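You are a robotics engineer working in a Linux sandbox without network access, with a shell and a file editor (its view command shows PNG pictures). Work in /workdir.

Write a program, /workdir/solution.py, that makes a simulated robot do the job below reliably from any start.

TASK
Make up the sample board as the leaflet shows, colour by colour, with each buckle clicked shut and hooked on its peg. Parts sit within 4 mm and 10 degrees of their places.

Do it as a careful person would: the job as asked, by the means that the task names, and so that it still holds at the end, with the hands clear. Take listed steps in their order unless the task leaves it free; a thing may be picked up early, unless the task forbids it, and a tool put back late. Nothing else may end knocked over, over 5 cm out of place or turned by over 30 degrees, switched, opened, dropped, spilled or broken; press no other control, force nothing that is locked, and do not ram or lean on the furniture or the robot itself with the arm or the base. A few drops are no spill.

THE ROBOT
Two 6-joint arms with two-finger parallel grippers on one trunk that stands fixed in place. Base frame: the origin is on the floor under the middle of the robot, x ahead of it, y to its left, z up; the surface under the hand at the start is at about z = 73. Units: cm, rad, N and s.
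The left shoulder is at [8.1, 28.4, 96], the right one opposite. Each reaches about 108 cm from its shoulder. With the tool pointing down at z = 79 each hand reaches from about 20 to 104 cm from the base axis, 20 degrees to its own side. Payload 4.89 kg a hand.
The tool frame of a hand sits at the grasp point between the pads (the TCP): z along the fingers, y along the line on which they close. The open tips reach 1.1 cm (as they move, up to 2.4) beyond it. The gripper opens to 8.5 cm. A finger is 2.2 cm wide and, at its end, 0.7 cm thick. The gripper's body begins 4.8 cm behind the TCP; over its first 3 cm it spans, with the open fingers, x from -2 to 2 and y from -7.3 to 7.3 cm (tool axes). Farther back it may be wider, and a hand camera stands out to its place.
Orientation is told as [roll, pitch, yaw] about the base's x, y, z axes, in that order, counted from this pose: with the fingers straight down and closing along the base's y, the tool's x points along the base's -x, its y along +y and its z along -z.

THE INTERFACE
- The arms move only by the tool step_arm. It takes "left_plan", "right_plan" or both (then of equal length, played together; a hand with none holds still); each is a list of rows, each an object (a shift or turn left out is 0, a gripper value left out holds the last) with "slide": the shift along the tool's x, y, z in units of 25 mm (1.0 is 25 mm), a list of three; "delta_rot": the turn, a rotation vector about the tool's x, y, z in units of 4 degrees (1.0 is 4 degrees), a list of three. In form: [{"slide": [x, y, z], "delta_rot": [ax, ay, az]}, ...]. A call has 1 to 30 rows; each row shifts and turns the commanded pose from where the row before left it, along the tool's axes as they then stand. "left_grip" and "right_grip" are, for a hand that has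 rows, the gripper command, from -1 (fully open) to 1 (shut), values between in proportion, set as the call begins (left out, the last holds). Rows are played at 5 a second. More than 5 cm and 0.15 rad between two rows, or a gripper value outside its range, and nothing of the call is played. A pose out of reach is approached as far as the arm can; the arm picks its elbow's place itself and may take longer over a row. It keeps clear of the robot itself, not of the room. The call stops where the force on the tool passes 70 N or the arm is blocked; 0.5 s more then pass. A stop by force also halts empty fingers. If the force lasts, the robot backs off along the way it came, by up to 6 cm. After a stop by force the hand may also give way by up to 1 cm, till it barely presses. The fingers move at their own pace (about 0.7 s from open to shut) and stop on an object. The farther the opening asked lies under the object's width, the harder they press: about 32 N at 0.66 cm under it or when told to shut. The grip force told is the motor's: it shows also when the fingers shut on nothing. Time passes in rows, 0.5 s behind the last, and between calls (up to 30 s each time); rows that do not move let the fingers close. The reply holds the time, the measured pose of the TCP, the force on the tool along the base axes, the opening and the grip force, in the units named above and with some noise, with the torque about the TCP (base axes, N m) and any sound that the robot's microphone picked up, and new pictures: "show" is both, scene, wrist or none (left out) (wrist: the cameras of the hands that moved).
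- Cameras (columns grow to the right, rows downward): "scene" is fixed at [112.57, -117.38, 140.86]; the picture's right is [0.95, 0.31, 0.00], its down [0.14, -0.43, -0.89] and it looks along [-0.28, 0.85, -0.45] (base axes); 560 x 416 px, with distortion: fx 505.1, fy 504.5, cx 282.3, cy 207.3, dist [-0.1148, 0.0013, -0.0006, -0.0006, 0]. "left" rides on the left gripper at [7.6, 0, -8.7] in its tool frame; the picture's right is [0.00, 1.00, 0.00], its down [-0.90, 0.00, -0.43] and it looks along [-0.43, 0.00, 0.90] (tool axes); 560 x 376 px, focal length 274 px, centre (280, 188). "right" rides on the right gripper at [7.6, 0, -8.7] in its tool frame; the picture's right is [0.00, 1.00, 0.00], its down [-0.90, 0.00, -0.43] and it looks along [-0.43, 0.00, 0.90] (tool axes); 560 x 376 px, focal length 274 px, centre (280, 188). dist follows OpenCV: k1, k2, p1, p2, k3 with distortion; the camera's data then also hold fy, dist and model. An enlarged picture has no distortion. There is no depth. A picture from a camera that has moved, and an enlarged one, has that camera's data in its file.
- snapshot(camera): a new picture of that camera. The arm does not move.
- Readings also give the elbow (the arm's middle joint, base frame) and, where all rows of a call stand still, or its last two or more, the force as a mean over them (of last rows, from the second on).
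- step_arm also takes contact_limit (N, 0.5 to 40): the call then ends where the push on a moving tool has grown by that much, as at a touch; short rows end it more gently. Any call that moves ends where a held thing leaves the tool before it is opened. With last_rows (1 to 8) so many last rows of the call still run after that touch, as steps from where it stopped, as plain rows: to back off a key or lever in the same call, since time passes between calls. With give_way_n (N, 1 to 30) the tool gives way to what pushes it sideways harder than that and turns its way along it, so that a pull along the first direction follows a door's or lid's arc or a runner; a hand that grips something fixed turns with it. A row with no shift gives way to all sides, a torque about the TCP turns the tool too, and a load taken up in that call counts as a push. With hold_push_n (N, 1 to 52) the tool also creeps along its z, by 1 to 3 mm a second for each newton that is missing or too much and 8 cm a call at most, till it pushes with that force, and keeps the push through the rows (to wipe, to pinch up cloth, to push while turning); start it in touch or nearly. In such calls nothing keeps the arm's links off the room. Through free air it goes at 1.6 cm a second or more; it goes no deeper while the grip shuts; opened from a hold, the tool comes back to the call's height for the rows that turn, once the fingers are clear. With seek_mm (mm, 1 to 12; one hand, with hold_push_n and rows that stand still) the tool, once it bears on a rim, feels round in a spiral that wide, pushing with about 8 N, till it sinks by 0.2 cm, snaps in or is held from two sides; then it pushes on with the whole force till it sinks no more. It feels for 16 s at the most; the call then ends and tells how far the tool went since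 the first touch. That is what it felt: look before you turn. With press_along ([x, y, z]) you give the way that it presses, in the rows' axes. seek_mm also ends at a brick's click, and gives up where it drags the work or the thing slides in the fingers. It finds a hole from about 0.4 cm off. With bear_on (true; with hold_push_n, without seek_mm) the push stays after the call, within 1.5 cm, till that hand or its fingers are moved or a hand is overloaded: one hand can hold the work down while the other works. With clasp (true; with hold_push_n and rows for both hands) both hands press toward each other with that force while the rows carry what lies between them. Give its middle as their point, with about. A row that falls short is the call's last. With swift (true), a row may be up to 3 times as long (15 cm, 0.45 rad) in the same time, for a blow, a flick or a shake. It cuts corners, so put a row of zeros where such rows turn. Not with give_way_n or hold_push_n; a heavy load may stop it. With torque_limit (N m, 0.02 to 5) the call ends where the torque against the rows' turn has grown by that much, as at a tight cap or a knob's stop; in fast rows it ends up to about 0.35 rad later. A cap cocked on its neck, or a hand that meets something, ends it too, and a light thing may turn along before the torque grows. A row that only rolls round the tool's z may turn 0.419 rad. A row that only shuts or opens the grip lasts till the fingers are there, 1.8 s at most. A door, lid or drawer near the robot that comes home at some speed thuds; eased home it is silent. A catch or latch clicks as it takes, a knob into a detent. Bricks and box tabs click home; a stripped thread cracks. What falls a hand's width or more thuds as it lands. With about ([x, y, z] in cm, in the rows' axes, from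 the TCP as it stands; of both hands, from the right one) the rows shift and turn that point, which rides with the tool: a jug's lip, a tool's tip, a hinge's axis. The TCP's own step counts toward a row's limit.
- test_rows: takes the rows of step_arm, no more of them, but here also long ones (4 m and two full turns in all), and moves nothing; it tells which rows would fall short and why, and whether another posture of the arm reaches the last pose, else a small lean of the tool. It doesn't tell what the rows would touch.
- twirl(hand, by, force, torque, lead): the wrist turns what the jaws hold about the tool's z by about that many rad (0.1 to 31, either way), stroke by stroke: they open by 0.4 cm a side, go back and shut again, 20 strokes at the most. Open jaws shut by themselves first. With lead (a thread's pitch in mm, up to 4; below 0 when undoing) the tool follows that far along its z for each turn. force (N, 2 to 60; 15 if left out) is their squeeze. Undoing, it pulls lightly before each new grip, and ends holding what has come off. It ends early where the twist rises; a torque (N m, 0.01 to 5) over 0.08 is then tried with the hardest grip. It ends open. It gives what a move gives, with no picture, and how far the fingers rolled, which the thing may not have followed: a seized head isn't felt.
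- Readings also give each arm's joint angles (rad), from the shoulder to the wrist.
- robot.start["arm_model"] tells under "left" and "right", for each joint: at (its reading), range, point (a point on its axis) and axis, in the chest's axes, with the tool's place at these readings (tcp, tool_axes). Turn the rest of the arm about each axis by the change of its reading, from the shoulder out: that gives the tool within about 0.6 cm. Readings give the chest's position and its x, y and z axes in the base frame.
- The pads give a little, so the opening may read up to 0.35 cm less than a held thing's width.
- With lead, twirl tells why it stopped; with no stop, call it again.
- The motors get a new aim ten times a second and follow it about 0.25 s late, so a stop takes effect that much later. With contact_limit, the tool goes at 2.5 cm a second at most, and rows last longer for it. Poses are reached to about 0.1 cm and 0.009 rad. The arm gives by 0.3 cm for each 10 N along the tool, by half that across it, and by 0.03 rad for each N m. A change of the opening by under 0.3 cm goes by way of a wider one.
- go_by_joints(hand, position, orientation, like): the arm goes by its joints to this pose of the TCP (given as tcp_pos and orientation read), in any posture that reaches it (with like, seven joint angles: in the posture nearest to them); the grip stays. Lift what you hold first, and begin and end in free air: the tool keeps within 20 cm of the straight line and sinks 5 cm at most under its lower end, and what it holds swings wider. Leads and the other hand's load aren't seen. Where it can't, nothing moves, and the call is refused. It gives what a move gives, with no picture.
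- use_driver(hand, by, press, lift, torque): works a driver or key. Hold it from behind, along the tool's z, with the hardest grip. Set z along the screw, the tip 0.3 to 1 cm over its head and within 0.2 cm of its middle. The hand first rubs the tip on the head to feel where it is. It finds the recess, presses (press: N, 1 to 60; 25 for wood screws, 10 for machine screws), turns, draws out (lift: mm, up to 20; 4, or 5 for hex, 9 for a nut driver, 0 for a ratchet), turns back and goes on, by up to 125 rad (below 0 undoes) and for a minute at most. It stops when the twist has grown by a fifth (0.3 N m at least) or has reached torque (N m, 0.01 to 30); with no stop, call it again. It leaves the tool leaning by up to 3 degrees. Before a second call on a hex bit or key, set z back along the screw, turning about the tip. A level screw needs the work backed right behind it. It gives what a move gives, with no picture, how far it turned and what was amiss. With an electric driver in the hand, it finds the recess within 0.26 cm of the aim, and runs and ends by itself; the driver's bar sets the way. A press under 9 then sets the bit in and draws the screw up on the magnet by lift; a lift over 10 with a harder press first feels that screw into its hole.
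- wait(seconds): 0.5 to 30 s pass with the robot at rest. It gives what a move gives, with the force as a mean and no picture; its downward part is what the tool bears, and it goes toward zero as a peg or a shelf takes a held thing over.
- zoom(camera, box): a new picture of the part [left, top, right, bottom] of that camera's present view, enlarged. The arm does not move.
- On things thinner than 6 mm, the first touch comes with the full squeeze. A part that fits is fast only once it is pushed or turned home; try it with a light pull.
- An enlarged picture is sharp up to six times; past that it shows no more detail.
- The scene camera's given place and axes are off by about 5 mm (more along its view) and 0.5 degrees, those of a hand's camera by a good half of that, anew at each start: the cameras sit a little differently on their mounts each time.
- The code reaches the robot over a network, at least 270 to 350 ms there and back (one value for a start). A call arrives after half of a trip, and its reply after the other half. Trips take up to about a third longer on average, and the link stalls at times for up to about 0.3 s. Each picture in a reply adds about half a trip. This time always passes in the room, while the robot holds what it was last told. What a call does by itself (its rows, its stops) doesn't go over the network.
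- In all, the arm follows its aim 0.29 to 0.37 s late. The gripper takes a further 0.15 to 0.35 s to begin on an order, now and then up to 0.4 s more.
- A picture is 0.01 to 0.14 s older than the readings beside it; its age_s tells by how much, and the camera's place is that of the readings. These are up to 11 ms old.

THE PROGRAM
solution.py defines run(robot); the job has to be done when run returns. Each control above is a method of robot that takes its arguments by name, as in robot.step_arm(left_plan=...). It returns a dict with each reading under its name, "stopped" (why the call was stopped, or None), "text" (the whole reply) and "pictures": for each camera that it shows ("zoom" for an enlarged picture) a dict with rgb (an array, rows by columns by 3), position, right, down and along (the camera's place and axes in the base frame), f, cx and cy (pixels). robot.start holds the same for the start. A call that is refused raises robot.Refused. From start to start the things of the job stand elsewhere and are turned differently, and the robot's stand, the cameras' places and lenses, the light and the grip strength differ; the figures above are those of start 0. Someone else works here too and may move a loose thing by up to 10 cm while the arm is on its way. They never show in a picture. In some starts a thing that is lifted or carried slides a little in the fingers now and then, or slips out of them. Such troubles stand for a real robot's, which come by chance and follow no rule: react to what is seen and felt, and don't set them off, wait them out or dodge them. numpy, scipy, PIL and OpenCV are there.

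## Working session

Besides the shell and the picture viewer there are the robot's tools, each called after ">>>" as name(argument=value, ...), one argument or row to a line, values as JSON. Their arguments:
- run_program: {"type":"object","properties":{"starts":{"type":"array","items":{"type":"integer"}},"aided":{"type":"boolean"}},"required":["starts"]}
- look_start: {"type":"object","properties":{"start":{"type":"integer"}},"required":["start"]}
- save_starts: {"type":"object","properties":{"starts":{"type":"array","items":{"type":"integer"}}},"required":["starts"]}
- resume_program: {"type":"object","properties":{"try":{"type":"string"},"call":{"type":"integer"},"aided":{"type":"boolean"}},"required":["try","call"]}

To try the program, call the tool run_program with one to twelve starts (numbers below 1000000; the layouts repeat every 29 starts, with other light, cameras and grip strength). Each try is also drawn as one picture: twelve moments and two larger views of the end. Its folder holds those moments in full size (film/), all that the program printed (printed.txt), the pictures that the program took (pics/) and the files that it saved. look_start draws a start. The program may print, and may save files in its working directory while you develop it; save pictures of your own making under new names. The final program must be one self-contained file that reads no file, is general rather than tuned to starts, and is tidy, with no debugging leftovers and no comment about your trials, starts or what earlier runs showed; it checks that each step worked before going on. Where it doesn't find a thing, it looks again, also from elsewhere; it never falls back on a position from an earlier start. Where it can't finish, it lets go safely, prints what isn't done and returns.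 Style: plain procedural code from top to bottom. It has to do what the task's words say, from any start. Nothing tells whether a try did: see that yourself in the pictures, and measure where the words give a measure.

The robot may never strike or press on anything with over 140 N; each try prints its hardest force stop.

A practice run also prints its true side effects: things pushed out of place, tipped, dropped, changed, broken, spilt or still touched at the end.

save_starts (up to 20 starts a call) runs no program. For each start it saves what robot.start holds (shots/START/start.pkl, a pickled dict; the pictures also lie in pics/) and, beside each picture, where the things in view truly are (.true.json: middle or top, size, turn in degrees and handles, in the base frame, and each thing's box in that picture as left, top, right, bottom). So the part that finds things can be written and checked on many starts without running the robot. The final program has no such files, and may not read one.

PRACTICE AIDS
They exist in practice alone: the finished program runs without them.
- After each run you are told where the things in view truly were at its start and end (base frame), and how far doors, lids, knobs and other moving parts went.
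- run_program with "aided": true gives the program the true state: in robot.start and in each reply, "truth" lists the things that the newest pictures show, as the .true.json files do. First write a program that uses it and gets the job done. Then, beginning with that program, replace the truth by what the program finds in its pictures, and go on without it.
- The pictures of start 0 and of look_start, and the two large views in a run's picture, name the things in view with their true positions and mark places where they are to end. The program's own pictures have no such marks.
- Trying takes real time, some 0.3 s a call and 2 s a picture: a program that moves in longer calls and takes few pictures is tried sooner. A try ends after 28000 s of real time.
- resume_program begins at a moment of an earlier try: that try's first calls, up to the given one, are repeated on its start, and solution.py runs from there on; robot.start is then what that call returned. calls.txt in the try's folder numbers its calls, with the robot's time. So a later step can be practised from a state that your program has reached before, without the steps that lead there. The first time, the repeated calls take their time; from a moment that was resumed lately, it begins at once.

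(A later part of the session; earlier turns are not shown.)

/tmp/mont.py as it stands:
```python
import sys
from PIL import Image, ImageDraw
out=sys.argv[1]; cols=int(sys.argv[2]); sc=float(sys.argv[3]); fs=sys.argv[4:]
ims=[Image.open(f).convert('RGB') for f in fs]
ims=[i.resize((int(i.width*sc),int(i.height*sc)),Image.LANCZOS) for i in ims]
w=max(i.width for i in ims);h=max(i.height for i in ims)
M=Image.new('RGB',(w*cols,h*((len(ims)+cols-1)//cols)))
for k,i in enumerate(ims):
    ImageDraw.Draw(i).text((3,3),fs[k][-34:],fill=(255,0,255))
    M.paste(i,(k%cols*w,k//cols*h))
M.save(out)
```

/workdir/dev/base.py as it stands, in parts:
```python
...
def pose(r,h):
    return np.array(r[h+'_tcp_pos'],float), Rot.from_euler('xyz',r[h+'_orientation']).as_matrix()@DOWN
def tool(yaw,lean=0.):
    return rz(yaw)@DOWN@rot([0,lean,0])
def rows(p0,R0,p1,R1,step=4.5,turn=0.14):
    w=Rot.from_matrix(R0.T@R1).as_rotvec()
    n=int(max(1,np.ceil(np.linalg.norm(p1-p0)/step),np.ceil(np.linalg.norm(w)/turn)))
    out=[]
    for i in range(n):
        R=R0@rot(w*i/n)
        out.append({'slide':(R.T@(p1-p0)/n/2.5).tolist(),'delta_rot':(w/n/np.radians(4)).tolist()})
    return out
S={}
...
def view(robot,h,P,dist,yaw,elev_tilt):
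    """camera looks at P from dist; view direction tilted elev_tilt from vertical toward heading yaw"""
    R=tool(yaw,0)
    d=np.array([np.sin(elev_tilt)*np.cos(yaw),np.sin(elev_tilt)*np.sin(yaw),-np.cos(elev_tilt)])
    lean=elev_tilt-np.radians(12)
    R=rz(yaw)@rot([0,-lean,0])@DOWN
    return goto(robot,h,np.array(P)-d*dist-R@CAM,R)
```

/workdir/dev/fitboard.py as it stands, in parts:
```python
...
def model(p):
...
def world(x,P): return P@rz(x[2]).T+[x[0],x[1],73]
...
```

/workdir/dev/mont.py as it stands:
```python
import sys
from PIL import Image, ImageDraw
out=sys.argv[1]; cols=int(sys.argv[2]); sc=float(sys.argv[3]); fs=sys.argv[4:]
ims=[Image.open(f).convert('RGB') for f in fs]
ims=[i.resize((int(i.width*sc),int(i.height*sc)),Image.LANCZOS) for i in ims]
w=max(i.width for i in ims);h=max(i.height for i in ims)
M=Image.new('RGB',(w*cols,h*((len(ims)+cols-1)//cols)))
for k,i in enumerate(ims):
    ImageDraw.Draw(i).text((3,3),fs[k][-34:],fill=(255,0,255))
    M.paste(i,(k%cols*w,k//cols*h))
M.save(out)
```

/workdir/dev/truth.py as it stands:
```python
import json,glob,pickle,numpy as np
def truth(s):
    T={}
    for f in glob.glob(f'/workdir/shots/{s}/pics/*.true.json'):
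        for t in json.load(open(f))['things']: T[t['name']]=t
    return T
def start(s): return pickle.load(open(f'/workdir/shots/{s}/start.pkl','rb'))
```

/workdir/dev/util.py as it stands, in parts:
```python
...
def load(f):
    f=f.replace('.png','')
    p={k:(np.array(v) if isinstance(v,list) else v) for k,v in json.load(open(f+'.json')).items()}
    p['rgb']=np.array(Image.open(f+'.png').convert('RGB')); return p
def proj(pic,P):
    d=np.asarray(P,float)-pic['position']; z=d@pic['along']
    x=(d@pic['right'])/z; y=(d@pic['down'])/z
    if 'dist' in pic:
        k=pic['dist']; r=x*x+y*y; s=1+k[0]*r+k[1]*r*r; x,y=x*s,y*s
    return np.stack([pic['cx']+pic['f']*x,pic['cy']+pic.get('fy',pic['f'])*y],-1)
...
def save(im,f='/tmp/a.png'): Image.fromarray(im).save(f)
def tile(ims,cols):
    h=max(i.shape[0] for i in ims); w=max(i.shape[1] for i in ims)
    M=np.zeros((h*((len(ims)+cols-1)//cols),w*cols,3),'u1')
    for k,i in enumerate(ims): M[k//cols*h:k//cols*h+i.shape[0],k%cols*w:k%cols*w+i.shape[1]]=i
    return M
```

```bash
cd /workdir; tail -8 runs/008_start1/calls.txt; cat dev/base.py > solution.py; cat >> solution.py <<'E'
def run(robot):
    S['r']=robot.start
    print(robot.start['text'])
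    d=np.radians
    r=view(robot,'right',[59.5,-1.2,73.6],22,d(44-110),d(40))
    print(r['text'])
    p0,R0=pose(r,'right')
    print(robot.test_rows(right_plan=rows(p0,R0,np.array([125,-30,76.]),tool(0),20,1)))
E
```

```text
33 56.4 s step_arm
34 57.8 s step_arm
35 58.2 s zoom
36 61.4 s step_arm
37 62.9 s step_arm
38 63.2 s zoom
39 64.7 s step_arm
40 66.1 s step_arm
```

```bash
cd /workdir; python3 dev/mont.py /tmp/a.png 4 0.8 $(ls runs/008_start1/pics/*zoom.png | head -10)
```

```text
(no output)
```

View /tmp/a.png

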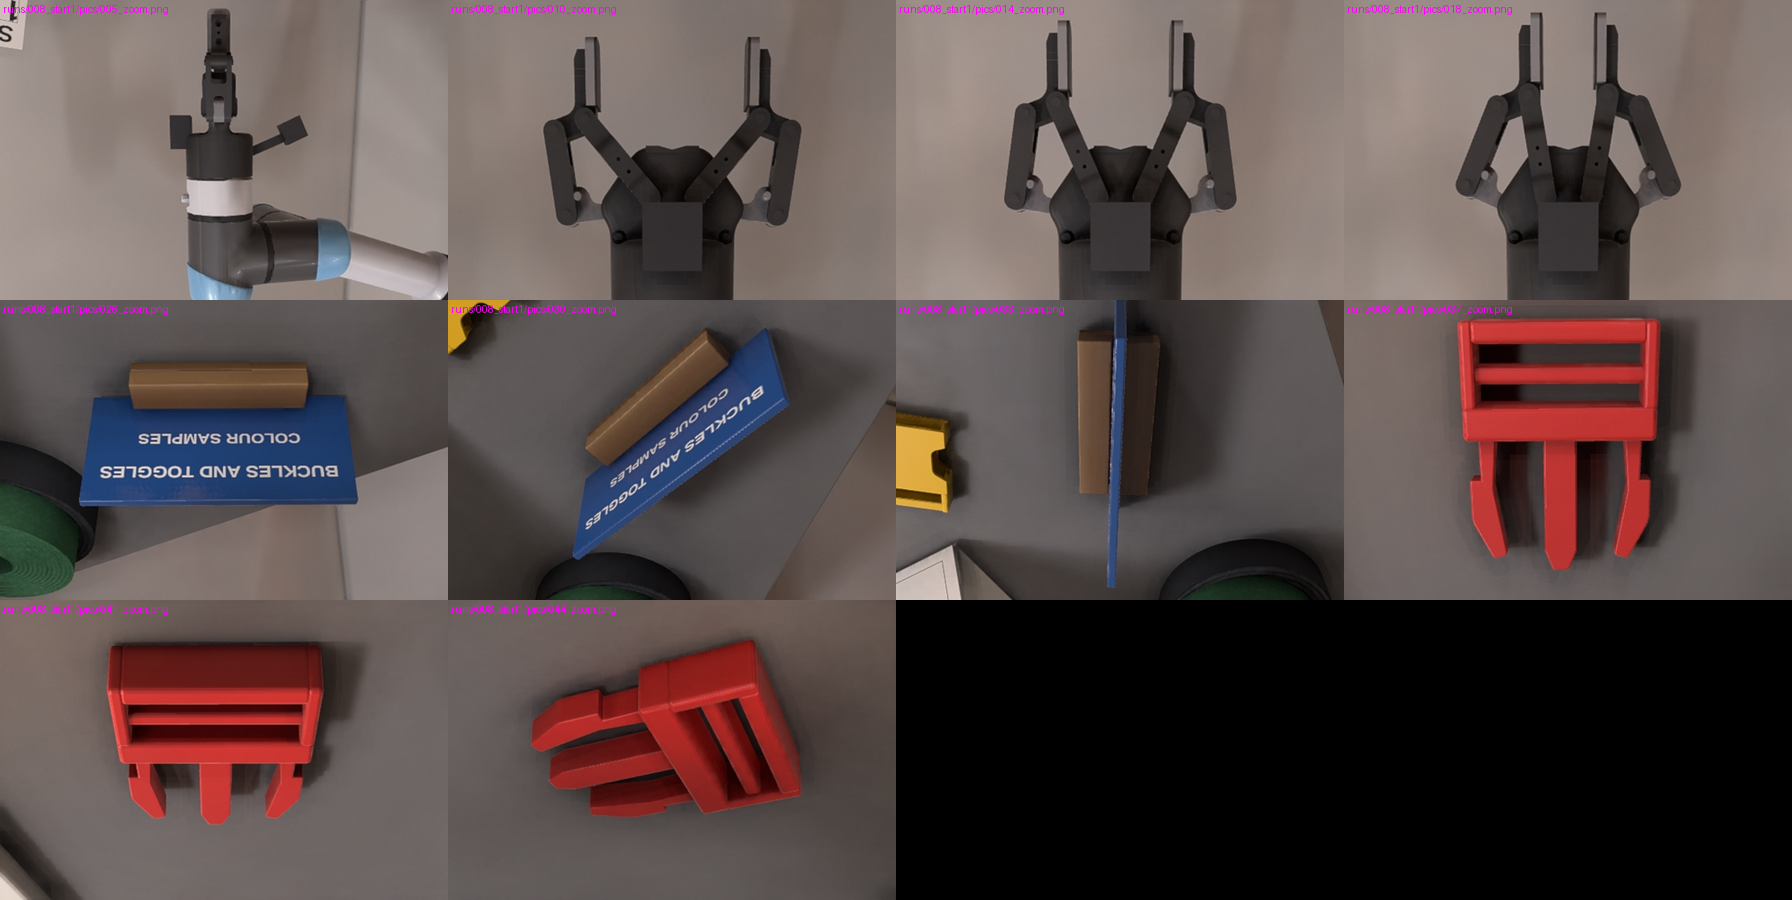

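>>> resume_program(
  try="runs/008_start1",
  call=35,
  aided=true,
)

```text
start 1: the program ran to its end; ended at 62 s after 2 calls; force stops 0; side effects: none; picture: runs/009_start1/film.png
truly, at the start (base frame, cm): sample board middle [78.3, -13.7, 74.2], turned -34.0 degrees; red buckle socket middle [105.1, -29.1, 73.6], turned -38.0 degrees; red cord toggle middle [98.4, -24.3, 74.7], turned 66.0 degrees; yellow buckle socket middle [71.2, 10.0, 73.6], turned -85.0 degrees; yellow cord toggle middle [73.1, -31.1, 74.7], turned 142.0 degrees; green buckle socket middle [102.2, -19.1, 73.6], turned -43.0 degrees; green cord toggle middle [56.7, -15.1, 74.7], turned 28.0 degrees; black buckle socket middle [45.1, 4.3, 73.6], turned -66.0 degrees; black cord toggle middle [87.1, -1.8, 74.7], turned -143.0 degrees; blue sign middle [65.9, 20.1, 76.5], turned 13.0 degrees; red buckle clip middle [59.5, -1.2, 73.6], turned -46.0 degrees; yellow buckle clip middle [90.2, -32.8, 73.6], turned -35.0 degrees; green buckle clip middle [50.5, -7.8, 73.6], turned -33.0 degrees; black buckle clip middle [76.7, -36.5, 73.6], turned -52.0 degrees; sign rest middle [65.9, 20.1, 73.7], turned 13.0 degrees; green webbing roll middle [77.3, 31.3, 76.7], turned 45.0 degrees
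truly, at the end (base frame, cm): sample board middle [78.3, -13.7, 74.2], turned -34.0 degrees; red buckle socket middle [105.1, -29.1, 73.6], turned -38.0 degrees; red cord toggle middle [98.4, -24.3, 74.7], turned 66.0 degrees; yellow buckle socket middle [71.2, 10.0, 73.6], turned -85.0 degrees; yellow cord toggle middle [73.1, -31.1, 74.7], turned 142.0 degrees; green buckle socket middle [102.2, -19.1, 73.6], turned -43.0 degrees; green cord toggle middle [56.7, -15.1, 74.7], turned 28.0 degrees; black buckle socket middle [45.1, 4.3, 73.6], turned -66.0 degrees; black cord toggle middle [87.1, -1.8, 74.7], turned -143.0 degrees; blue sign middle [65.9, 20.1, 76.5], turned 13.0 degrees; red buckle clip middle [59.5, -1.2, 73.6], turned -46.0 degrees; yellow buckle clip middle [90.2, -32.8, 73.6], turned -35.0 degrees; green buckle clip middle [50.5, -7.8, 73.6], turned -33.0 degrees; black buckle clip middle [76.7, -36.5, 73.6], turned -52.0 degrees; sign rest middle [65.9, 20.1, 73.7], turned 13.0 degrees; sample board leaflet middle [98.1, 4.7, 86.3], turned -45.0 degrees
733 rad; no clear posture reaches the last pose from here)', 'right hand would fall short': 'row 1, 2, 3, 4 (row 1: joint 6 at its end (1 is at the shoulder); short by 17.4 cm and 0.733 rad; no clear posture reaches the last pose from here)', 'truth': [{'name': 'sample board', 'centre': [78.3, -13.7, 74.2], 'size': [30.0, 17.6, 2.4], 'yaw': -34.0, 'tilt': 0, 'foot_top_z': [73.0, 75.4]}, {'name': 'red buckle socket', 'centre': [105.1, -29.1, 73.6], 'size': [4.6, 1.3, 5.0], 'yaw': -38.0, 'tilt': 90, 'foot_top_z': [73.0, 74.3]}, {'name': 'red cord toggle', 'centre': [98.4, -24.3, 74.7], 'size': [1.9, 1.9, 3.4], 'yaw': 66.0, 'tilt': 0, 'foot_top_z': [73.0, 76.3]}, {'name': 'yellow buckle socket',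 'centre': [71.2, 10.0, 73.6], 'size': [4.6, 1.3, 5.0], 'yaw': -85.0, 'tilt': 90, 'foot_top_z': [73.0, 74.3]}, {'name': 'yellow cord toggle', 'centre': [73.1, -31.1, 74.7], 'size': [1.9, 1.9, 3.4], 'yaw': 142.0, 'tilt': 0, 'foot_top_z': [73.0, 76.3]}, {'name': 'green buckle socket', 'centre': [102.2, -19.1, 73.6], 'size': [4.6, 1.3, 5.0], 'yaw': -43.0, 'tilt': 90, 'foot_top_z': [73.0, 74.3]}, {'name': 'green cord toggle', 'centre': [56.7, -15.1, 74.7], 'size': [1.9, 1.9, 3.4], 'yaw': 28.0, 'tilt': 0, 'foot_top_z': [73.0, 76.3]}, {'name': 'black buckle socket', 'centre': [45.1, 4.3, 73.6], 'size': [4.6, 1.3, 5.0], 'yaw': -66.0, 'tilt': 90, 'foot_top_z': [73.0, 74.3]}, {'name': 'black cord toggle', 'centre': [87.1, -1.8, 74.7], 'size': [1.9, 1.9, 3.4], 'yaw': -143.0, 'tilt': 0, 'foot_top_z': [73.0, 76.3]}, {'name': 'blue sign', 'centre': [65.9, 20.1, 76.5], 'size': [12.0, 0.4, 6.0], 'yaw': 13.0, 'tilt': 0, 'foot_top_z': [73.5, 79.5]}, {'name': 'red buckle clip', 'centre': [59.5, -1.2, 73.6], 'size': [4.6, 1.3, 6.0], 'yaw': -46.0, 'tilt': 90, 'foot_top_z': [73.0, 74.3]}, {'name': 'yellow buckle clip', 'centre': [90.2, -32.8, 73.6], 'size': [4.6, 1.3, 6.0], 'yaw': -35.0, 'tilt': 90, 'foot_top_z': [73.0, 74.3]}, {'name': 'green buckle clip', 'centre': [50.5, -7.8, 73.6], 'size': [4.6, 1.3, 6.0], 'yaw': -33.0, 'tilt': 90, 'foot_top_z': [73.0, 74.3]}, {'name': 'black buckle clip', 'centre': [76.7, -36.5, 73.6], 'size': [4.6, 1.3, 6.0], 'yaw': -52.0, 'tilt': 90, 'foot_top_z': [73.0, 74.3]}, {'name': 'sign rest', 'centre': [65.9, 20.1, 73.7], 'size': [8.0, 3.6, 1.4], 'yaw': 13.0, 'tilt': 0, 'foot_top_z': [73.0, 74.4]}, {'name': 'sample board leaflet', 'centre': [98.1, 4.7, 86.3], 'size': [42.0, 19.3, 26.5], 'yaw': -45.0, 'tilt': 0, 'foot_top_z': [73.0, 99.5]}], 'pictures': {}}
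```

```bash
cd /workdir; python3 - <<'E'
import sys; sys.path.insert(0,'/workdir/dev')
from util import *
d='/workdir/runs/008_start1/pics/'
def plane(c,o,ex,ey,hx,hy,ppc,grid=2):
    xs=np.arange(-hx*ppc,hx*ppc+1)/ppc; ys=-np.arange(-hy*ppc,hy*ppc+1)/ppc
    X,Y=np.meshgrid(xs,ys)
    P=np.array(o)+X[...,None]*np.array(ex)+Y[...,None]*np.array(ey)
    uv=(proj(c,P)-.5).astype('f4'); im=cv2.remap(c['rgb'],uv[...,0],uv[...,1],cv2.INTER_CUBIC); o2=im.copy()
    for g in np.arange(-15,16)*grid:
        col=(255,0,0) if g==0 else (0,255,255)
        cv2.line(o2,(int(round((g+hx)*ppc)),0),(int(round((g+hx)*ppc)),999),col); cv2.line(o2,(0,int(round((hy-g)*ppc))),(999,int(round((hy-g)*ppc))),col)
    return cv2.addWeighted(im,.75,o2,.25,0)
ims=[plane(load(d+'005_zoom'),[62.1,15,110],[-1,0,0],[0,0,1],14,15,19)]
for n in ('014','018'): ims.append(plane(load(d+n+'_zoom'),[61.7,15,105],[-1,0,0],[0,0,1],8,9,32,1))
save(tile(ims,3))
E
```

```text
(no output)
```

View /tmp/a.png

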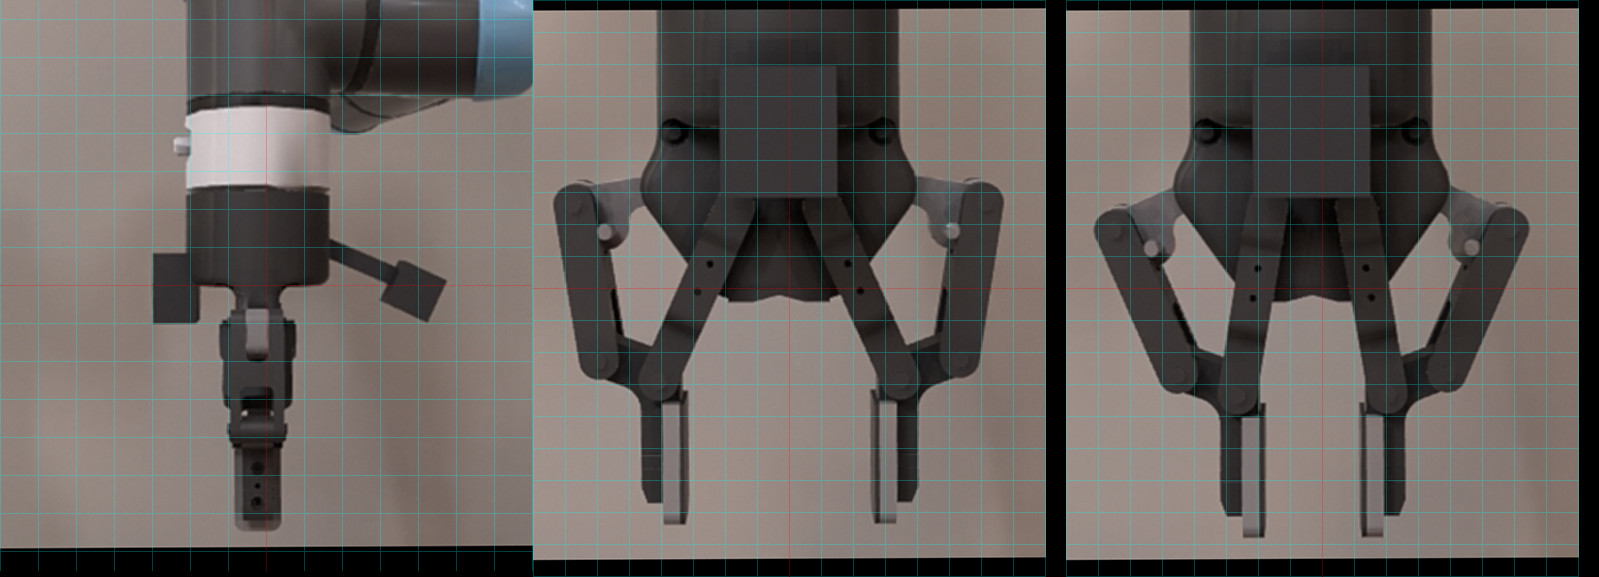

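```bash
mkdir -p /workdir/src; cd /workdir; cat > src/10_geometry.py <<'E'
"""Makes up the sample board: sockets, clips, toggles, then the sign. Units: cm, rad, N."""
import itertools

import cv2
import numpy as np
from scipy import ndimage
from scipy.spatial.transform import Rotation

HANDS = ('left', 'right')
COLOURS = ('red', 'yellow', 'green', 'black')
TABLE = 73.0
X, Y, Z = np.eye(3)


# ---------------------------------------------------------------- poses (4 x 4 matrices)

def shift(x=0.0, y=0.0, z=0.0):
    pose = np.eye(4)
    pose[:3, 3] = x, y, z
    return pose


def turn(vector):
    pose = np.eye(4)
    pose[:3, :3] = cv2.Rodrigues(np.array(vector, float))[0]
    return pose


def rotvec(matrix):
    return Rotation.from_matrix(matrix[:3, :3]).as_rotvec()


def inv(pose):
    return np.linalg.inv(pose)


def apply(pose, points):
    return np.asarray(points, float) @ pose[:3, :3].T + pose[:3, 3]


def nudged(pose, step):
    """The pose shifted by step[:3] and turned by step[3:] in its own axes."""
    return pose @ shift(*step[:3]) @ turn(step[3:])


def standing(x, y, z, yaw):
    return shift(x, y, z) @ turn(Z * yaw)


def yaw_of(pose):
    return np.arctan2(pose[1, 0], pose[0, 0])


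def raised(pose, height):
    return shift(z=height) @ pose


def wrap(angle):
    return (angle + np.pi) % (2 * np.pi) - np.pi


def gap(a, b):
    """Distance and angle between two poses."""
    return np.linalg.norm(a[:3, 3] - b[:3, 3]), np.linalg.norm(rotvec(inv(a) @ b))


DOWN = turn(Y * np.pi)


# ---------------------------------------------------------------- shapes (unions of convex pieces)

def prism(outline, z0, z1):
    return np.array([(x, y, z) for x, y in outline for z in (z0, z1)], float)


def block(x0, x1, y0, y1, z0, z1):
    return prism(itertools.product((x0, x1), (y0, y1)), z0, z1)


def across(half, z0, z1):
    """A prism that is symmetric in x, from the right half of its outline."""
    return prism(half + [(-x, y) for x, y in half], z0, z1)


def mirrored(piece):
    return [piece, piece * [-1, 1, 1]]


def lathe(profile, x=0.0, y=0.0):
    angles = np.arange(32) * np.pi / 16
    return np.array([(x + r * np.cos(a), y + r * np.sin(a), z) for r, z in profile for a in angles])


# Parts: x across, y toward the back of the board, z up from the underside.
SHAPES = {
    'socket': [across([(2.3, -2.5), (2.3, -1.6), (1.7, -1.3)], 0, 1.3),
               block(-1.6, 1.6, -1.6, 0.42, 0, 1.3),
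               across([(1.7, 0.1), (2.3, 0.42), (2.3, 1.27)], 0, 1.3),
               *mirrored(block(1.95, 2.3, 1.2, 2.5, 0, 1.3)),
               block(-2, 2, 1.97, 2.5, 0.15, 1.15)],
    'clip': [block(-2.3, 2.3, -1.05, -0.25, 0, 1.3),
             *mirrored(block(1.95, 2.3, -3, -1, 0, 1.3)),
             block(-2, 2, -1.97, -1.55, 0.3, 1.0),
             block(-2, 2, -3, -2.5, 0, 1.3),
             across([(0.4, -0.3), (0.4, 2.5), (0.17, 3.0)], 0.25, 1.05),
             *mirrored(prism([(1.58, -0.3), (1.95, -0.3), (1.95, 0.9), (1.66, 0.9)], 0.25, 1.05)),
             *mirrored(prism([(1.66, 0.72), (2.23, 0.72), (2.23, 1.7), (1.7, 2.68), (1.38, 2.62)], 0.25, 1.05))],
    'toggle': [lathe([(0.92, 0), (0.92, 2.2)]), lathe([(0.7, 2.2), (0.7, 2.6)]),
               lathe([(0.92, 2.6), (0.92, 3.0), (0.6, 3.27), (0.2, 3.39)])],
    'sign': [block(-6, 6, -0.2, 0.2, 0, 6)],
    'rest': [block(-4, 4, -1.8, 1.8, -0.5, 0.9)],
}
WIDTH = {'socket': 4.6, 'clip': 4.6, 'toggle': 1.85, 'sign': 0.4}

# The board: origin in the middle of its top face, y toward the sign's slot.
BOARD_HEIGHT = 1.21
COLUMN = dict(zip(COLOURS, (np.arange(4) - 1.5) * 7.25))
PATCH_Y, PEG_Y, CUP_Y, SLOT_Y = -7.525, 1.45, 4.654, 7.65
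SEAT_Y = {'socket': PEG_Y - 1.62, 'clip': PEG_Y - 1.62 - 2.25, 'toggle': CUP_Y, 'sign': SLOT_Y}
FITTINGS = [block(-6.55, 6.55, SLOT_Y - 0.72, SLOT_Y + 0.72, 0, 1.2),
            *[block(x - 1.86, x + 1.86, PEG_Y - 0.25, PEG_Y + 0.25, 0, 1.2) for x in COLUMN.values()],
            *[lathe([(1.35, 0), (1.35, 0.85)], x, CUP_Y) for x in COLUMN.values()]]
SLAB = block(-15, 15, -8.8, 8.8, -BOARD_HEIGHT, 0)
LEAFLET_LEAN = 0.47


def seat(part):
    """Where a part belongs, in the board's frame."""
    colour, kind = part
    return shift(COLUMN.get(colour, 0.0), SEAT_Y[kind])


def tip_length(opening):
    return np.interp(opening, [1.7, 3.0, 4.0, 5.14, 6.42, 8.54], [2.42, 2.36, 2.27, 2.10, 1.81, 1.11])


def finger_pieces(opening):
    """Pads, finger backs and linkages in the tool's frame."""
    tip, half = tip_length(opening), opening / 2
    linkage = np.array([(x, y, z) for x in (-1.7, 1.7) for y, z in
                        ((half + 0.1, tip - 4.0), (half + 1.6, tip - 3.9), (half + 3.7, tip - 4.6),
                         (7.2, -7.6), (1.0, -7.6))])
    pieces = [block(-1.1, 1.1, half, half + 0.75, tip - 3.8, tip),
              block(-0.8, 0.8, half + 0.7, half + 1.4, tip - 4.2, tip - 0.6), linkage]
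    return pieces + [piece * [1, -1, 1] for piece in pieces]


def hand_points(opening):
    """Points over the surface of the gripper and its camera, in the tool's frame."""
    pieces = finger_pieces(opening) + [block(-2, 2, -2, 2, -10, -4.7), block(6.4, 9.9, -1.4, 1.4, -11.4, -8.1),
                                       block(-5.6, -3.2, -1.7, 1.7, -11.7, -8), block(3, 7, -0.5, 0.5, -12, -9.5)]
    points = [a + (b - a) * t for piece in pieces for a, b in itertools.combinations(piece, 2) for t in (1 / 3, 2 / 3)]
    return np.vstack(pieces + points + [lathe([(4, z) for z in (-10, -13, -16, -19)])[::2]])
E
cat > src/20_arm.py <<'E'


# ---------------------------------------------------------------- reach and clearance

def read_arm(model, chest):
    points = np.array(model['point']) + chest
    hinge, tcp = np.array(model['axis'][1]), np.array(model['tcp']) + chest
    flat = points - np.outer(points @ hinge, hinge)
    return {'base': points[0], 'side': (tcp - points[0]) @ hinge,
            'upper': np.linalg.norm(flat[3] - flat[1]), 'fore': np.linalg.norm(flat[4] - flat[3]),
            'wrist': abs((points[6] - points[5]) @ model['axis'][5]),
            'tool': abs((points[5] - tcp) @ model['axis'][6])}


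def posture(arm, tool):
    """Elbow bend, wrist roll and joint centres for a tool pose, or None where it is out of reach."""
    along = tool[:3, 2]
    wrist = tool[:3, 3] - arm['tool'] * along
    dx, dy = (wrist - arm['base'])[:2]
    if np.hypot(dx, dy) < 25:
        return None
    heading = np.arctan2(dy, dx) - np.arcsin(arm['side'] / np.hypot(dx, dy))
    ahead, hinge = np.array([np.cos(heading), np.sin(heading), 0]), np.array([-np.sin(heading), np.cos(heading), 0])
    if abs(along @ hinge) > 0.9:
        return None
    link = np.cross(along, hinge) / np.sqrt(1 - (along @ hinge) ** 2)
    knuckle = wrist - arm['wrist'] * link
    end = knuckle - arm['side'] * hinge - arm['base']
    span, a, b = np.linalg.norm(end), arm['upper'], arm['fore']
    bend = np.arccos(np.clip((span ** 2 - a * a - b * b) / (2 * a * b), -1, 1))
    if not 0.2 < bend < 2.55:
        return None
    rise = np.arctan2(end[2], end @ ahead) + np.arcsin(b * np.sin(bend) / span)
    elbow = a * (np.cos(rise) * ahead + np.sin(rise) * Z)
    forearm = [arm['base'] + end + (elbow - end) * t for t in (0, 0.15, 0.3, 0.5, 0.75, 1)]
    return {'bend': bend, 'roll': np.arctan2(link @ tool[:3, 1], -link @ tool[:3, 0]),
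            'joints': np.array([wrist, knuckle, knuckle - arm['side'] * hinge / 2] + forearm)}


def box(pose, points):
    """An obstacle: the box round some points that are given in the pose's frame."""
    low, high = points.min(0), points.max(0)
    return inv(pose @ shift(*(low + high) / 2)), (high - low) / 2


def distance(points, boxes):
    """The least distance from the points to the boxes; below 0 inside."""
    least = np.inf
    centre = points.mean(0)
    radius = np.linalg.norm(points - centre, axis=1).max()
    for inverse, half in boxes:
        if np.linalg.norm(np.maximum(abs(apply(inverse, centre)) - half, 0)) - radius < least:
            out = abs(apply(inverse, points)) - half
            least = min(least, (np.linalg.norm(np.maximum(out, 0), axis=1) + np.minimum(out.max(1), 0)).min())
    return least


def obstacles(world, without=None):
    """Boxes round all that is known to stand on the table."""
    boxes = [box(pose, np.vstack(SHAPES[part[1]])) for part, pose in world['parts'].items() if part != without]
    if 'rest' in world:
        boxes.append(box(world['rest'], SHAPES['rest'][0]))
    if 'board' in world:
        boxes += [box(world['board'], piece) for piece in [SLAB] + FITTINGS]
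    if 'leaflet' in world:
        boxes.append(box(world['leaflet'] @ turn(-X * LEAFLET_LEAN), block(-23, 23, -0.3, 10, 0, 31)))
        boxes.append(box(world['leaflet'], block(-100, 100, 16, 60, 0, 8)))
        boxes.append(box(world['leaflet'], block(-100, 100, 24, 60, 0, 80)))
    return boxes


def room(world, hand, tool, points, boxes):
    """Clearance of the hand (its points) and the arm at a tool pose, and the posture; -inf where out of reach."""
    state = posture(world['arms'][hand], tool)
    if state is None or abs(state['roll']) > 2.9:
        return -np.inf, None
    placed = apply(tool, points)
    body = placed[points[:, 2] < -4]
    joints = state['joints']
    return min(distance(placed, boxes), distance(body, boxes) - 0.6, body[:, 2].min() - TABLE - 1,
               distance(joints, boxes) - 6.5, joints[:, 2].min() - TABLE - 7), state
E
cat > src/40_plan.py <<'E'


# ---------------------------------------------------------------- choosing grasps

def grasp_at(kind, point, heading, lean, lowest):
    """The tool's pose in a part's frame: the pads' middle line passes through the point,
    the camera lies opposite the heading and the pads' lower corner is at the given height."""
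    tool = turn(Z * heading) @ turn(-Y * lean) @ DOWN
    back = (lowest + 1.1 * abs(np.sin(lean)) - point[2]) / -np.cos(lean) - tip_length(WIDTH[kind])
    return shift(*point) @ tool @ shift(z=back)


def grasps(kind):
    """Ways to hold an upright part, each with a cost."""
    leans = np.radians(np.arange(-50, 51, 5))
    if kind == 'toggle':
        return [(grasp_at(kind, (0, 0, 2.3), heading, lean, 1.45 - 0.6 * abs(np.sin(lean))), lean, 0)
                for heading in np.radians(np.arange(0, 360, 15)) for lean in leans[2:-2:2]]
    if kind == 'sign':
        return [(grasp_at(kind, (x, 0, 5), heading, lean, 3.3), lean, abs(x) / 6)
                for heading in (0, np.pi) for lean in np.radians(np.arange(-65, 66, 5)) for x in (0, -2, 2, -4, 4)]
    spots = {'socket': ((1.3, 0), (-0.55, 0.3), (-1.7, 1.0)), 'clip': ((-1.7, 0),)}[kind]
    return [(grasp_at(kind, (0, y, 0.9), heading, lean, 0.2), lean, cost)
            for heading in (-np.pi / 2, np.pi / 2) for lean in leans for y, cost in spots]
E
cat > dev/reach.py <<'E'
import sys,time; sys.path.insert(0,'/workdir/dev')
from truth import *
for f in ('10_geometry','20_arm','40_plan'): exec(open(f'/workdir/src/{f}.py').read())
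np.set_printoptions(precision=2,suppress=True,linewidth=200)
def true_world(s):
    T=truth(s); d=start(s)
    w={'arms':{h:read_arm(d['arm_model'][h],np.array(d['chest position'])) for h in HANDS},'parts':{}}
    b=T['sample board']; y=b['yaw']
    ref=np.degrees(np.arctan2(*(np.array(T['yellow buckle clip']['centre'])-T['red buckle clip']['centre'])[1::-1]))
    y=min((y+k*90 for k in range(-4,5)),key=lambda a:abs(a-ref))
    w['board']=standing(*b['centre'][:2],TABLE+BOARD_HEIGHT,np.radians(y))
    for c in COLOURS:
        for k,n in (('socket','buckle socket'),('clip','buckle clip'),('toggle','cord toggle')):
            t=T[c+' '+n]; w['parts'][c,k]=standing(*t['centre'][:2],73,np.radians(t['yaw']))
    t=T['blue sign']; w['parts']['blue','sign']=w['rest']=standing(*t['centre'][:2],73.5,np.radians(t['yaw']))
    ty=np.radians(45*round(y/45))
    w['leaflet']=standing(*b['centre'][:2],73,ty)@shift(0,17.5)
    return w
if __name__=='__main__':
  d=start(0)
  for h in HANDS:
    a=read_arm(d['arm_model'][h],np.array(d['chest position'])); print(a); p=posture(a,shift(*d[h+'_tcp_pos'])@DOWN); print(p['bend'],p['roll'],p['joints'][-1],d[h+'_elbow'],d[h+'_joint angles'])
  HP={k:hand_points(v+1.2) for k,v in WIDTH.items()}; print(len(HP['clip']))
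  for s in range(29):
    w=true_world(s); out=[]
    for kind in ('socket','clip','toggle','sign'):
        G=sorted(grasps(kind),key=lambda g:abs(g[1])+g[2]*.3)
        for c in (COLOURS if kind!='sign' else ['blue']):
            part=(c,kind); boxes=obstacles(w,part); P=w['parts'][part]; Q=w['board']@seat(part)
            best=None; pick=None; put=None
            for g,lean,cost in G:
                for h in HANDS:
                    if posture(w['arms'][h],P@g) is None and put: continue
                    a=room(w,h,P@g,HP[kind],boxes)[0]>.15; 
                    if not a and put: continue
                    b=room(w,h,Q@g,HP[kind],boxes)[0]>.1
                    tag='%s%d'%(h[0].upper(),round(np.degrees(lean)))+('*' if cost else '')
                    if a and not pick: pick=tag
                    if b and not put: put=tag
                    if a and b: best=tag; break
                if best: break
            out.append('%-6s'%(best or '[%s>%s]'%(pick,put)))
            w['parts'][part]=Q
        out.append('|')
    print('%2d'%s,*out,flush=True)
E
time python3 dev/reach.py
```

```text
{'base': array([ 5.99, 42.  , 96.  ]), 'side': np.float64(-13.406684000000002), 'upper': np.float64(42.50297182179319), 'fore': np.float64(39.195589025091586), 'wrist': np.float64(9.996881999999996), 'tool': np.float64(24.210988999999994)}
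1.509856580790093 0.15299474467645197 [ 21.97  44.46 135.31] [22.06, 43.81, 135.19] [-0.154, 0.389, 0.0, 1.511, 1.901, 1.571, -0.154]
{'base': array([  5.99, -42.  ,  96.  ]), 'side': np.float64(13.404666), 'upper': np.float64(42.49699151671898), 'fore': np.float64(39.202695018958465), 'wrist': np.float64(9.992798999999987), 'tool': np.float64(24.201088000000002)}
1.5425131737991444 0.09290175094122463 [ 21.2  -40.58 135.66] [21.03, -40.02, 135.75] [0.093, 0.368, 0.0, 1.543, 1.909, 1.571, 0.094]
776
 0 R-25   L0     R-35   R-5    | L0     R0     R0     R0     | R0     R10    R10    R20    | L10    |
 1 R-35   L0     R-25   R0     | L0     R0     R0     R0     | R10    R0     R0     R0     | L0     |
 2 R-15   L0     R5     R0     | L0     R0     R0     R0     | L0     R0     R0     R0     | L0*    |
 3 [None>L0] L0     L-5    L-50   | L0     L0     L0     L10    | L0     L0     L10    L0     | L0     |
 4 R-45   R0     R-35   R0     | L0     R0     R0     R0     | L0     R0     R0     R0     | R0     |
 5 R-15   R0     R-30   R0     | L0     R0     R0     R0     | R0     R0     R0     R0     | R0     |
 6 [None>L0] L0     L-15   L-15   | L0     L0     L0     [None>L0] | L0     L0     L0     L0     | L-5    |
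 7 R0     L0     R-10   R0     | L0     R0     R0     R0     | L0     R0     R0     R0     | R0     |
 8 R-35*  L0     [None>R0] R0     | L0     R-5    R0     R0     | L0     R0     R0     R20    | R5     |
 9 R-40*  R0     R-50*  R5     | L0     R0     R0     R0     | R0     R40    R10    R20    | R10    |
10 [None>L0] R0     [None>R0] R-10   | L0     R-30   R0     R0     | R0     [R-20>R0] R10    [R0>R20] | L15    |
11 [None>L0] L0     R-35*  R-5    | L0     R0     R0     R0     | [R-20>L0] R0     R10    R10    | L10    |
12 [None>L0] R0     R-30*  R0     | L0     R-5    R0     R0     | L0     R0     R0     R10    | R0     |
13 [None>L0] L0*    L-5*   L-30   | L0     L0     L0     [None>L0] | L0     L0     L0     L0     | L0     |
14 R-40   R0     R-25*  R-5    | L0     R-5    R0     R0     | R0     R0     R10    R20    | L25    |
15 R25    L-5    R-25   R0     | L0     R0     R0     R0     | R0     L0     R0     R0     | R0     |
16 R-5    L0     R-15   R0     | L0     R0     R0     R0     | L0     R0     R0     R0     | L0     |
17 R-30*  R0     [None>R0] R5     | L0     [None>R0] R0     R0     | L0     R-10   R10    R10    | R15    |
18 [None>L0] L0     R-50*  R5     | L0     R-10   R0     R0     | L0     L0     R10    R10    | L5     |
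19 R0     L15*   R0     R15    | L0     R0     R0     R0     | R10    R-10   R0     R0     | [L0>R-30] |
20 R-30   L0     R-35   R-5    | L0     R0     R0     R0     | L0     R10    R10    R10    | L20    |
21 [None>L0] L0     [None>L0] L-15   | L0     L0     L0     L0     | L0     L10    L0     L0     | L0     |
22 R-40*  R0     R35*   R0     | L0     R0     R0     R0     | L0     L0     R0     R10    | L10    |
23 R-25   R0     R-30   R5     | L0     R0     R0     R0     | R30    R0     R10    R20    | L25    |
24 [None>L0] L0*    R-30   R0     | L0     R0     R0     R0     | L0     L0     R0     R0     | L0     |
25 R-40   L0     R-45   R0     | L0     R0     R0     R0     | R0     L0     R0     R0     | L0     |
26 R-15   L0     R-20   R0     | L0     R0     R0     R0     | L0     L0     R0     R10    | R0     |
27 R0     L0     R-40*  R0     | L0     R-10   R0     R0     | R0     [R-20>L0] R0     R10    | L10    |
28 R-45*  L0     R-35   R0     | L0     R0     R0     R0     | R0     R0     R0     R0     | L5     |
real	0m7.818s
user	0m7.736s
sys	0m0.156s
```

```bash
cd /workdir; cat > dev/reach2.py <<'E'
import sys; sys.path.insert(0,'/workdir/dev')
from reach import *
def G(kind,width,point,heading,lean,lowest):
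    tool = turn(Z * heading) @ turn(-Y * lean) @ DOWN
    back = (lowest + 1.1 * abs(np.sin(lean)) - point[2]) / -np.cos(lean) - tip_length(width)
    return shift(*point) @ tool @ shift(z=back)
cases=[(3,'red','socket'),(6,'red','socket'),(6,'black','clip'),(8,'green','socket'),(10,'red','socket'),(10,'green','socket'),(11,'red','socket'),(12,'red','socket'),(13,'red','socket'),(13,'black','clip'),(17,'green','socket'),(17,'yellow','clip'),(18,'red','socket'),(21,'red','socket'),(21,'green','socket'),(24,'red','socket'),(9,'green','socket'),(18,'green','socket'),(22,'green','socket')]
for s,c,kind in cases:
    w=true_world(s); part=(c,kind); boxes=obstacles(w,part); P=w['parts'][part]
    h='left' if s in(3,6,13,21) else 'right'
    rad=P[:2,3]-w['arms'][h]['base'][:2]
    res=[]
    for name,heads,width,spots in (('side',(-90,90),4.6,[(0,y,.9) for y in ((1.3,-.55,-1.7) if kind=='socket' else (-1.7,))]),('end',(0,180),5. if kind=='socket' else 6,[(x,0,.9) for x in ((0,-1.4,1.4) if kind=='socket' else (0,))])):
      HP=hand_points(width+1.4)
      for skews in ((0,),(0,-8,8),(-16,16)):
        best=None; reach=False
        for lean in sorted(range(-55,56,5),key=abs):
            for hd in heads:
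              for sk in skews:
                for pt in spots:
                    T=P@G(kind,width,pt,np.radians(hd+sk),np.radians(lean),.2)
                    r,st=room(w,h,T,HP,boxes); reach|=st is not None
                    if r>.15 and not best: best=lean
            if best is not None: break
        res.append('%s%d:%s'%(name,skews[-1],best if best is not None else 'col' if reach else 'far'))
    print(s,part,'dist %.1f'%np.linalg.norm(rad),'axis-radial %d'%np.degrees(wrap(yaw_of(P)+np.pi/2-np.arctan2(rad[1],rad[0]))),*res)
E
python3 dev/reach2.py
```

```text
3 ('red', 'socket') dist 101.4 axis-radial 122 side0:col side8:col side16:col end0:-25 end8:-25 end16:25
6 ('red', 'socket') dist 99.3 axis-radial 71 side0:far side8:far side16:-35 end0:-15 end8:-15 end16:15
6 ('black', 'clip') dist 93.5 axis-radial 94 side0:far side8:-20 side16:-10 end0:5 end8:5 end16:-5
8 ('green', 'socket') dist 104.2 axis-radial 54 side0:far side8:-50 side16:-40 end0:-40 end8:-35 end16:30
10 ('red', 'socket') dist 105.2 axis-radial 41 side0:col side8:-40 side16:-35 end0:far end8:far end16:-45
10 ('green', 'socket') dist 105.3 axis-radial 59 side0:far side8:far side16:far end0:-45 end8:-40 end16:35
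11 ('red', 'socket') dist 106.0 axis-radial 65 side0:far side8:far side16:far end0:-40 end8:-40 end16:40
12 ('red', 'socket') dist 105.7 axis-radial 69 side0:far side8:far side16:far end0:40 end8:35 end16:35
13 ('red', 'socket') dist 100.9 axis-radial 100 side0:far side8:far side16:far end0:20 end8:20 end16:-20
13 ('black', 'clip') dist 94.9 axis-radial 101 side0:far side8:-25 side16:-20 end0:10 end8:10 end16:-10
17 ('green', 'socket') dist 100.5 axis-radial 38 side0:col side8:col side16:col end0:col end8:-35 end16:-30
17 ('yellow', 'clip') dist 93.3 axis-radial 29 side0:col side8:col side16:col end0:col end8:col end16:col
18 ('red', 'socket') dist 99.3 axis-radial 65 side0:far side8:-35 side16:-25 end0:-20 end8:15 end16:15
21 ('red', 'socket') dist 99.5 axis-radial 114 side0:far side8:-35 side16:-30 end0:-20 end8:15 end16:15
21 ('green', 'socket') dist 94.1 axis-radial 91 side0:far side8:far side16:-25 end0:5 end8:-5 end16:-5
24 ('red', 'socket') dist 102.2 axis-radial 80 side0:far side8:far side16:far end0:25 end8:25 end16:-25
9 ('green', 'socket') dist 102.5 axis-radial 52 side0:-50 side8:-35 side16:-30 end0:-35 end8:-30 end16:-25
18 ('green', 'socket') dist 103.2 axis-radial 50 side0:-50 side8:-40 side16:-35 end0:-40 end8:-35 end16:-30
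22 ('green', 'socket') dist 105.9 axis-radial 5 side0:35 side8:-35 side16:-35 end0:far end8:far end16:far
```

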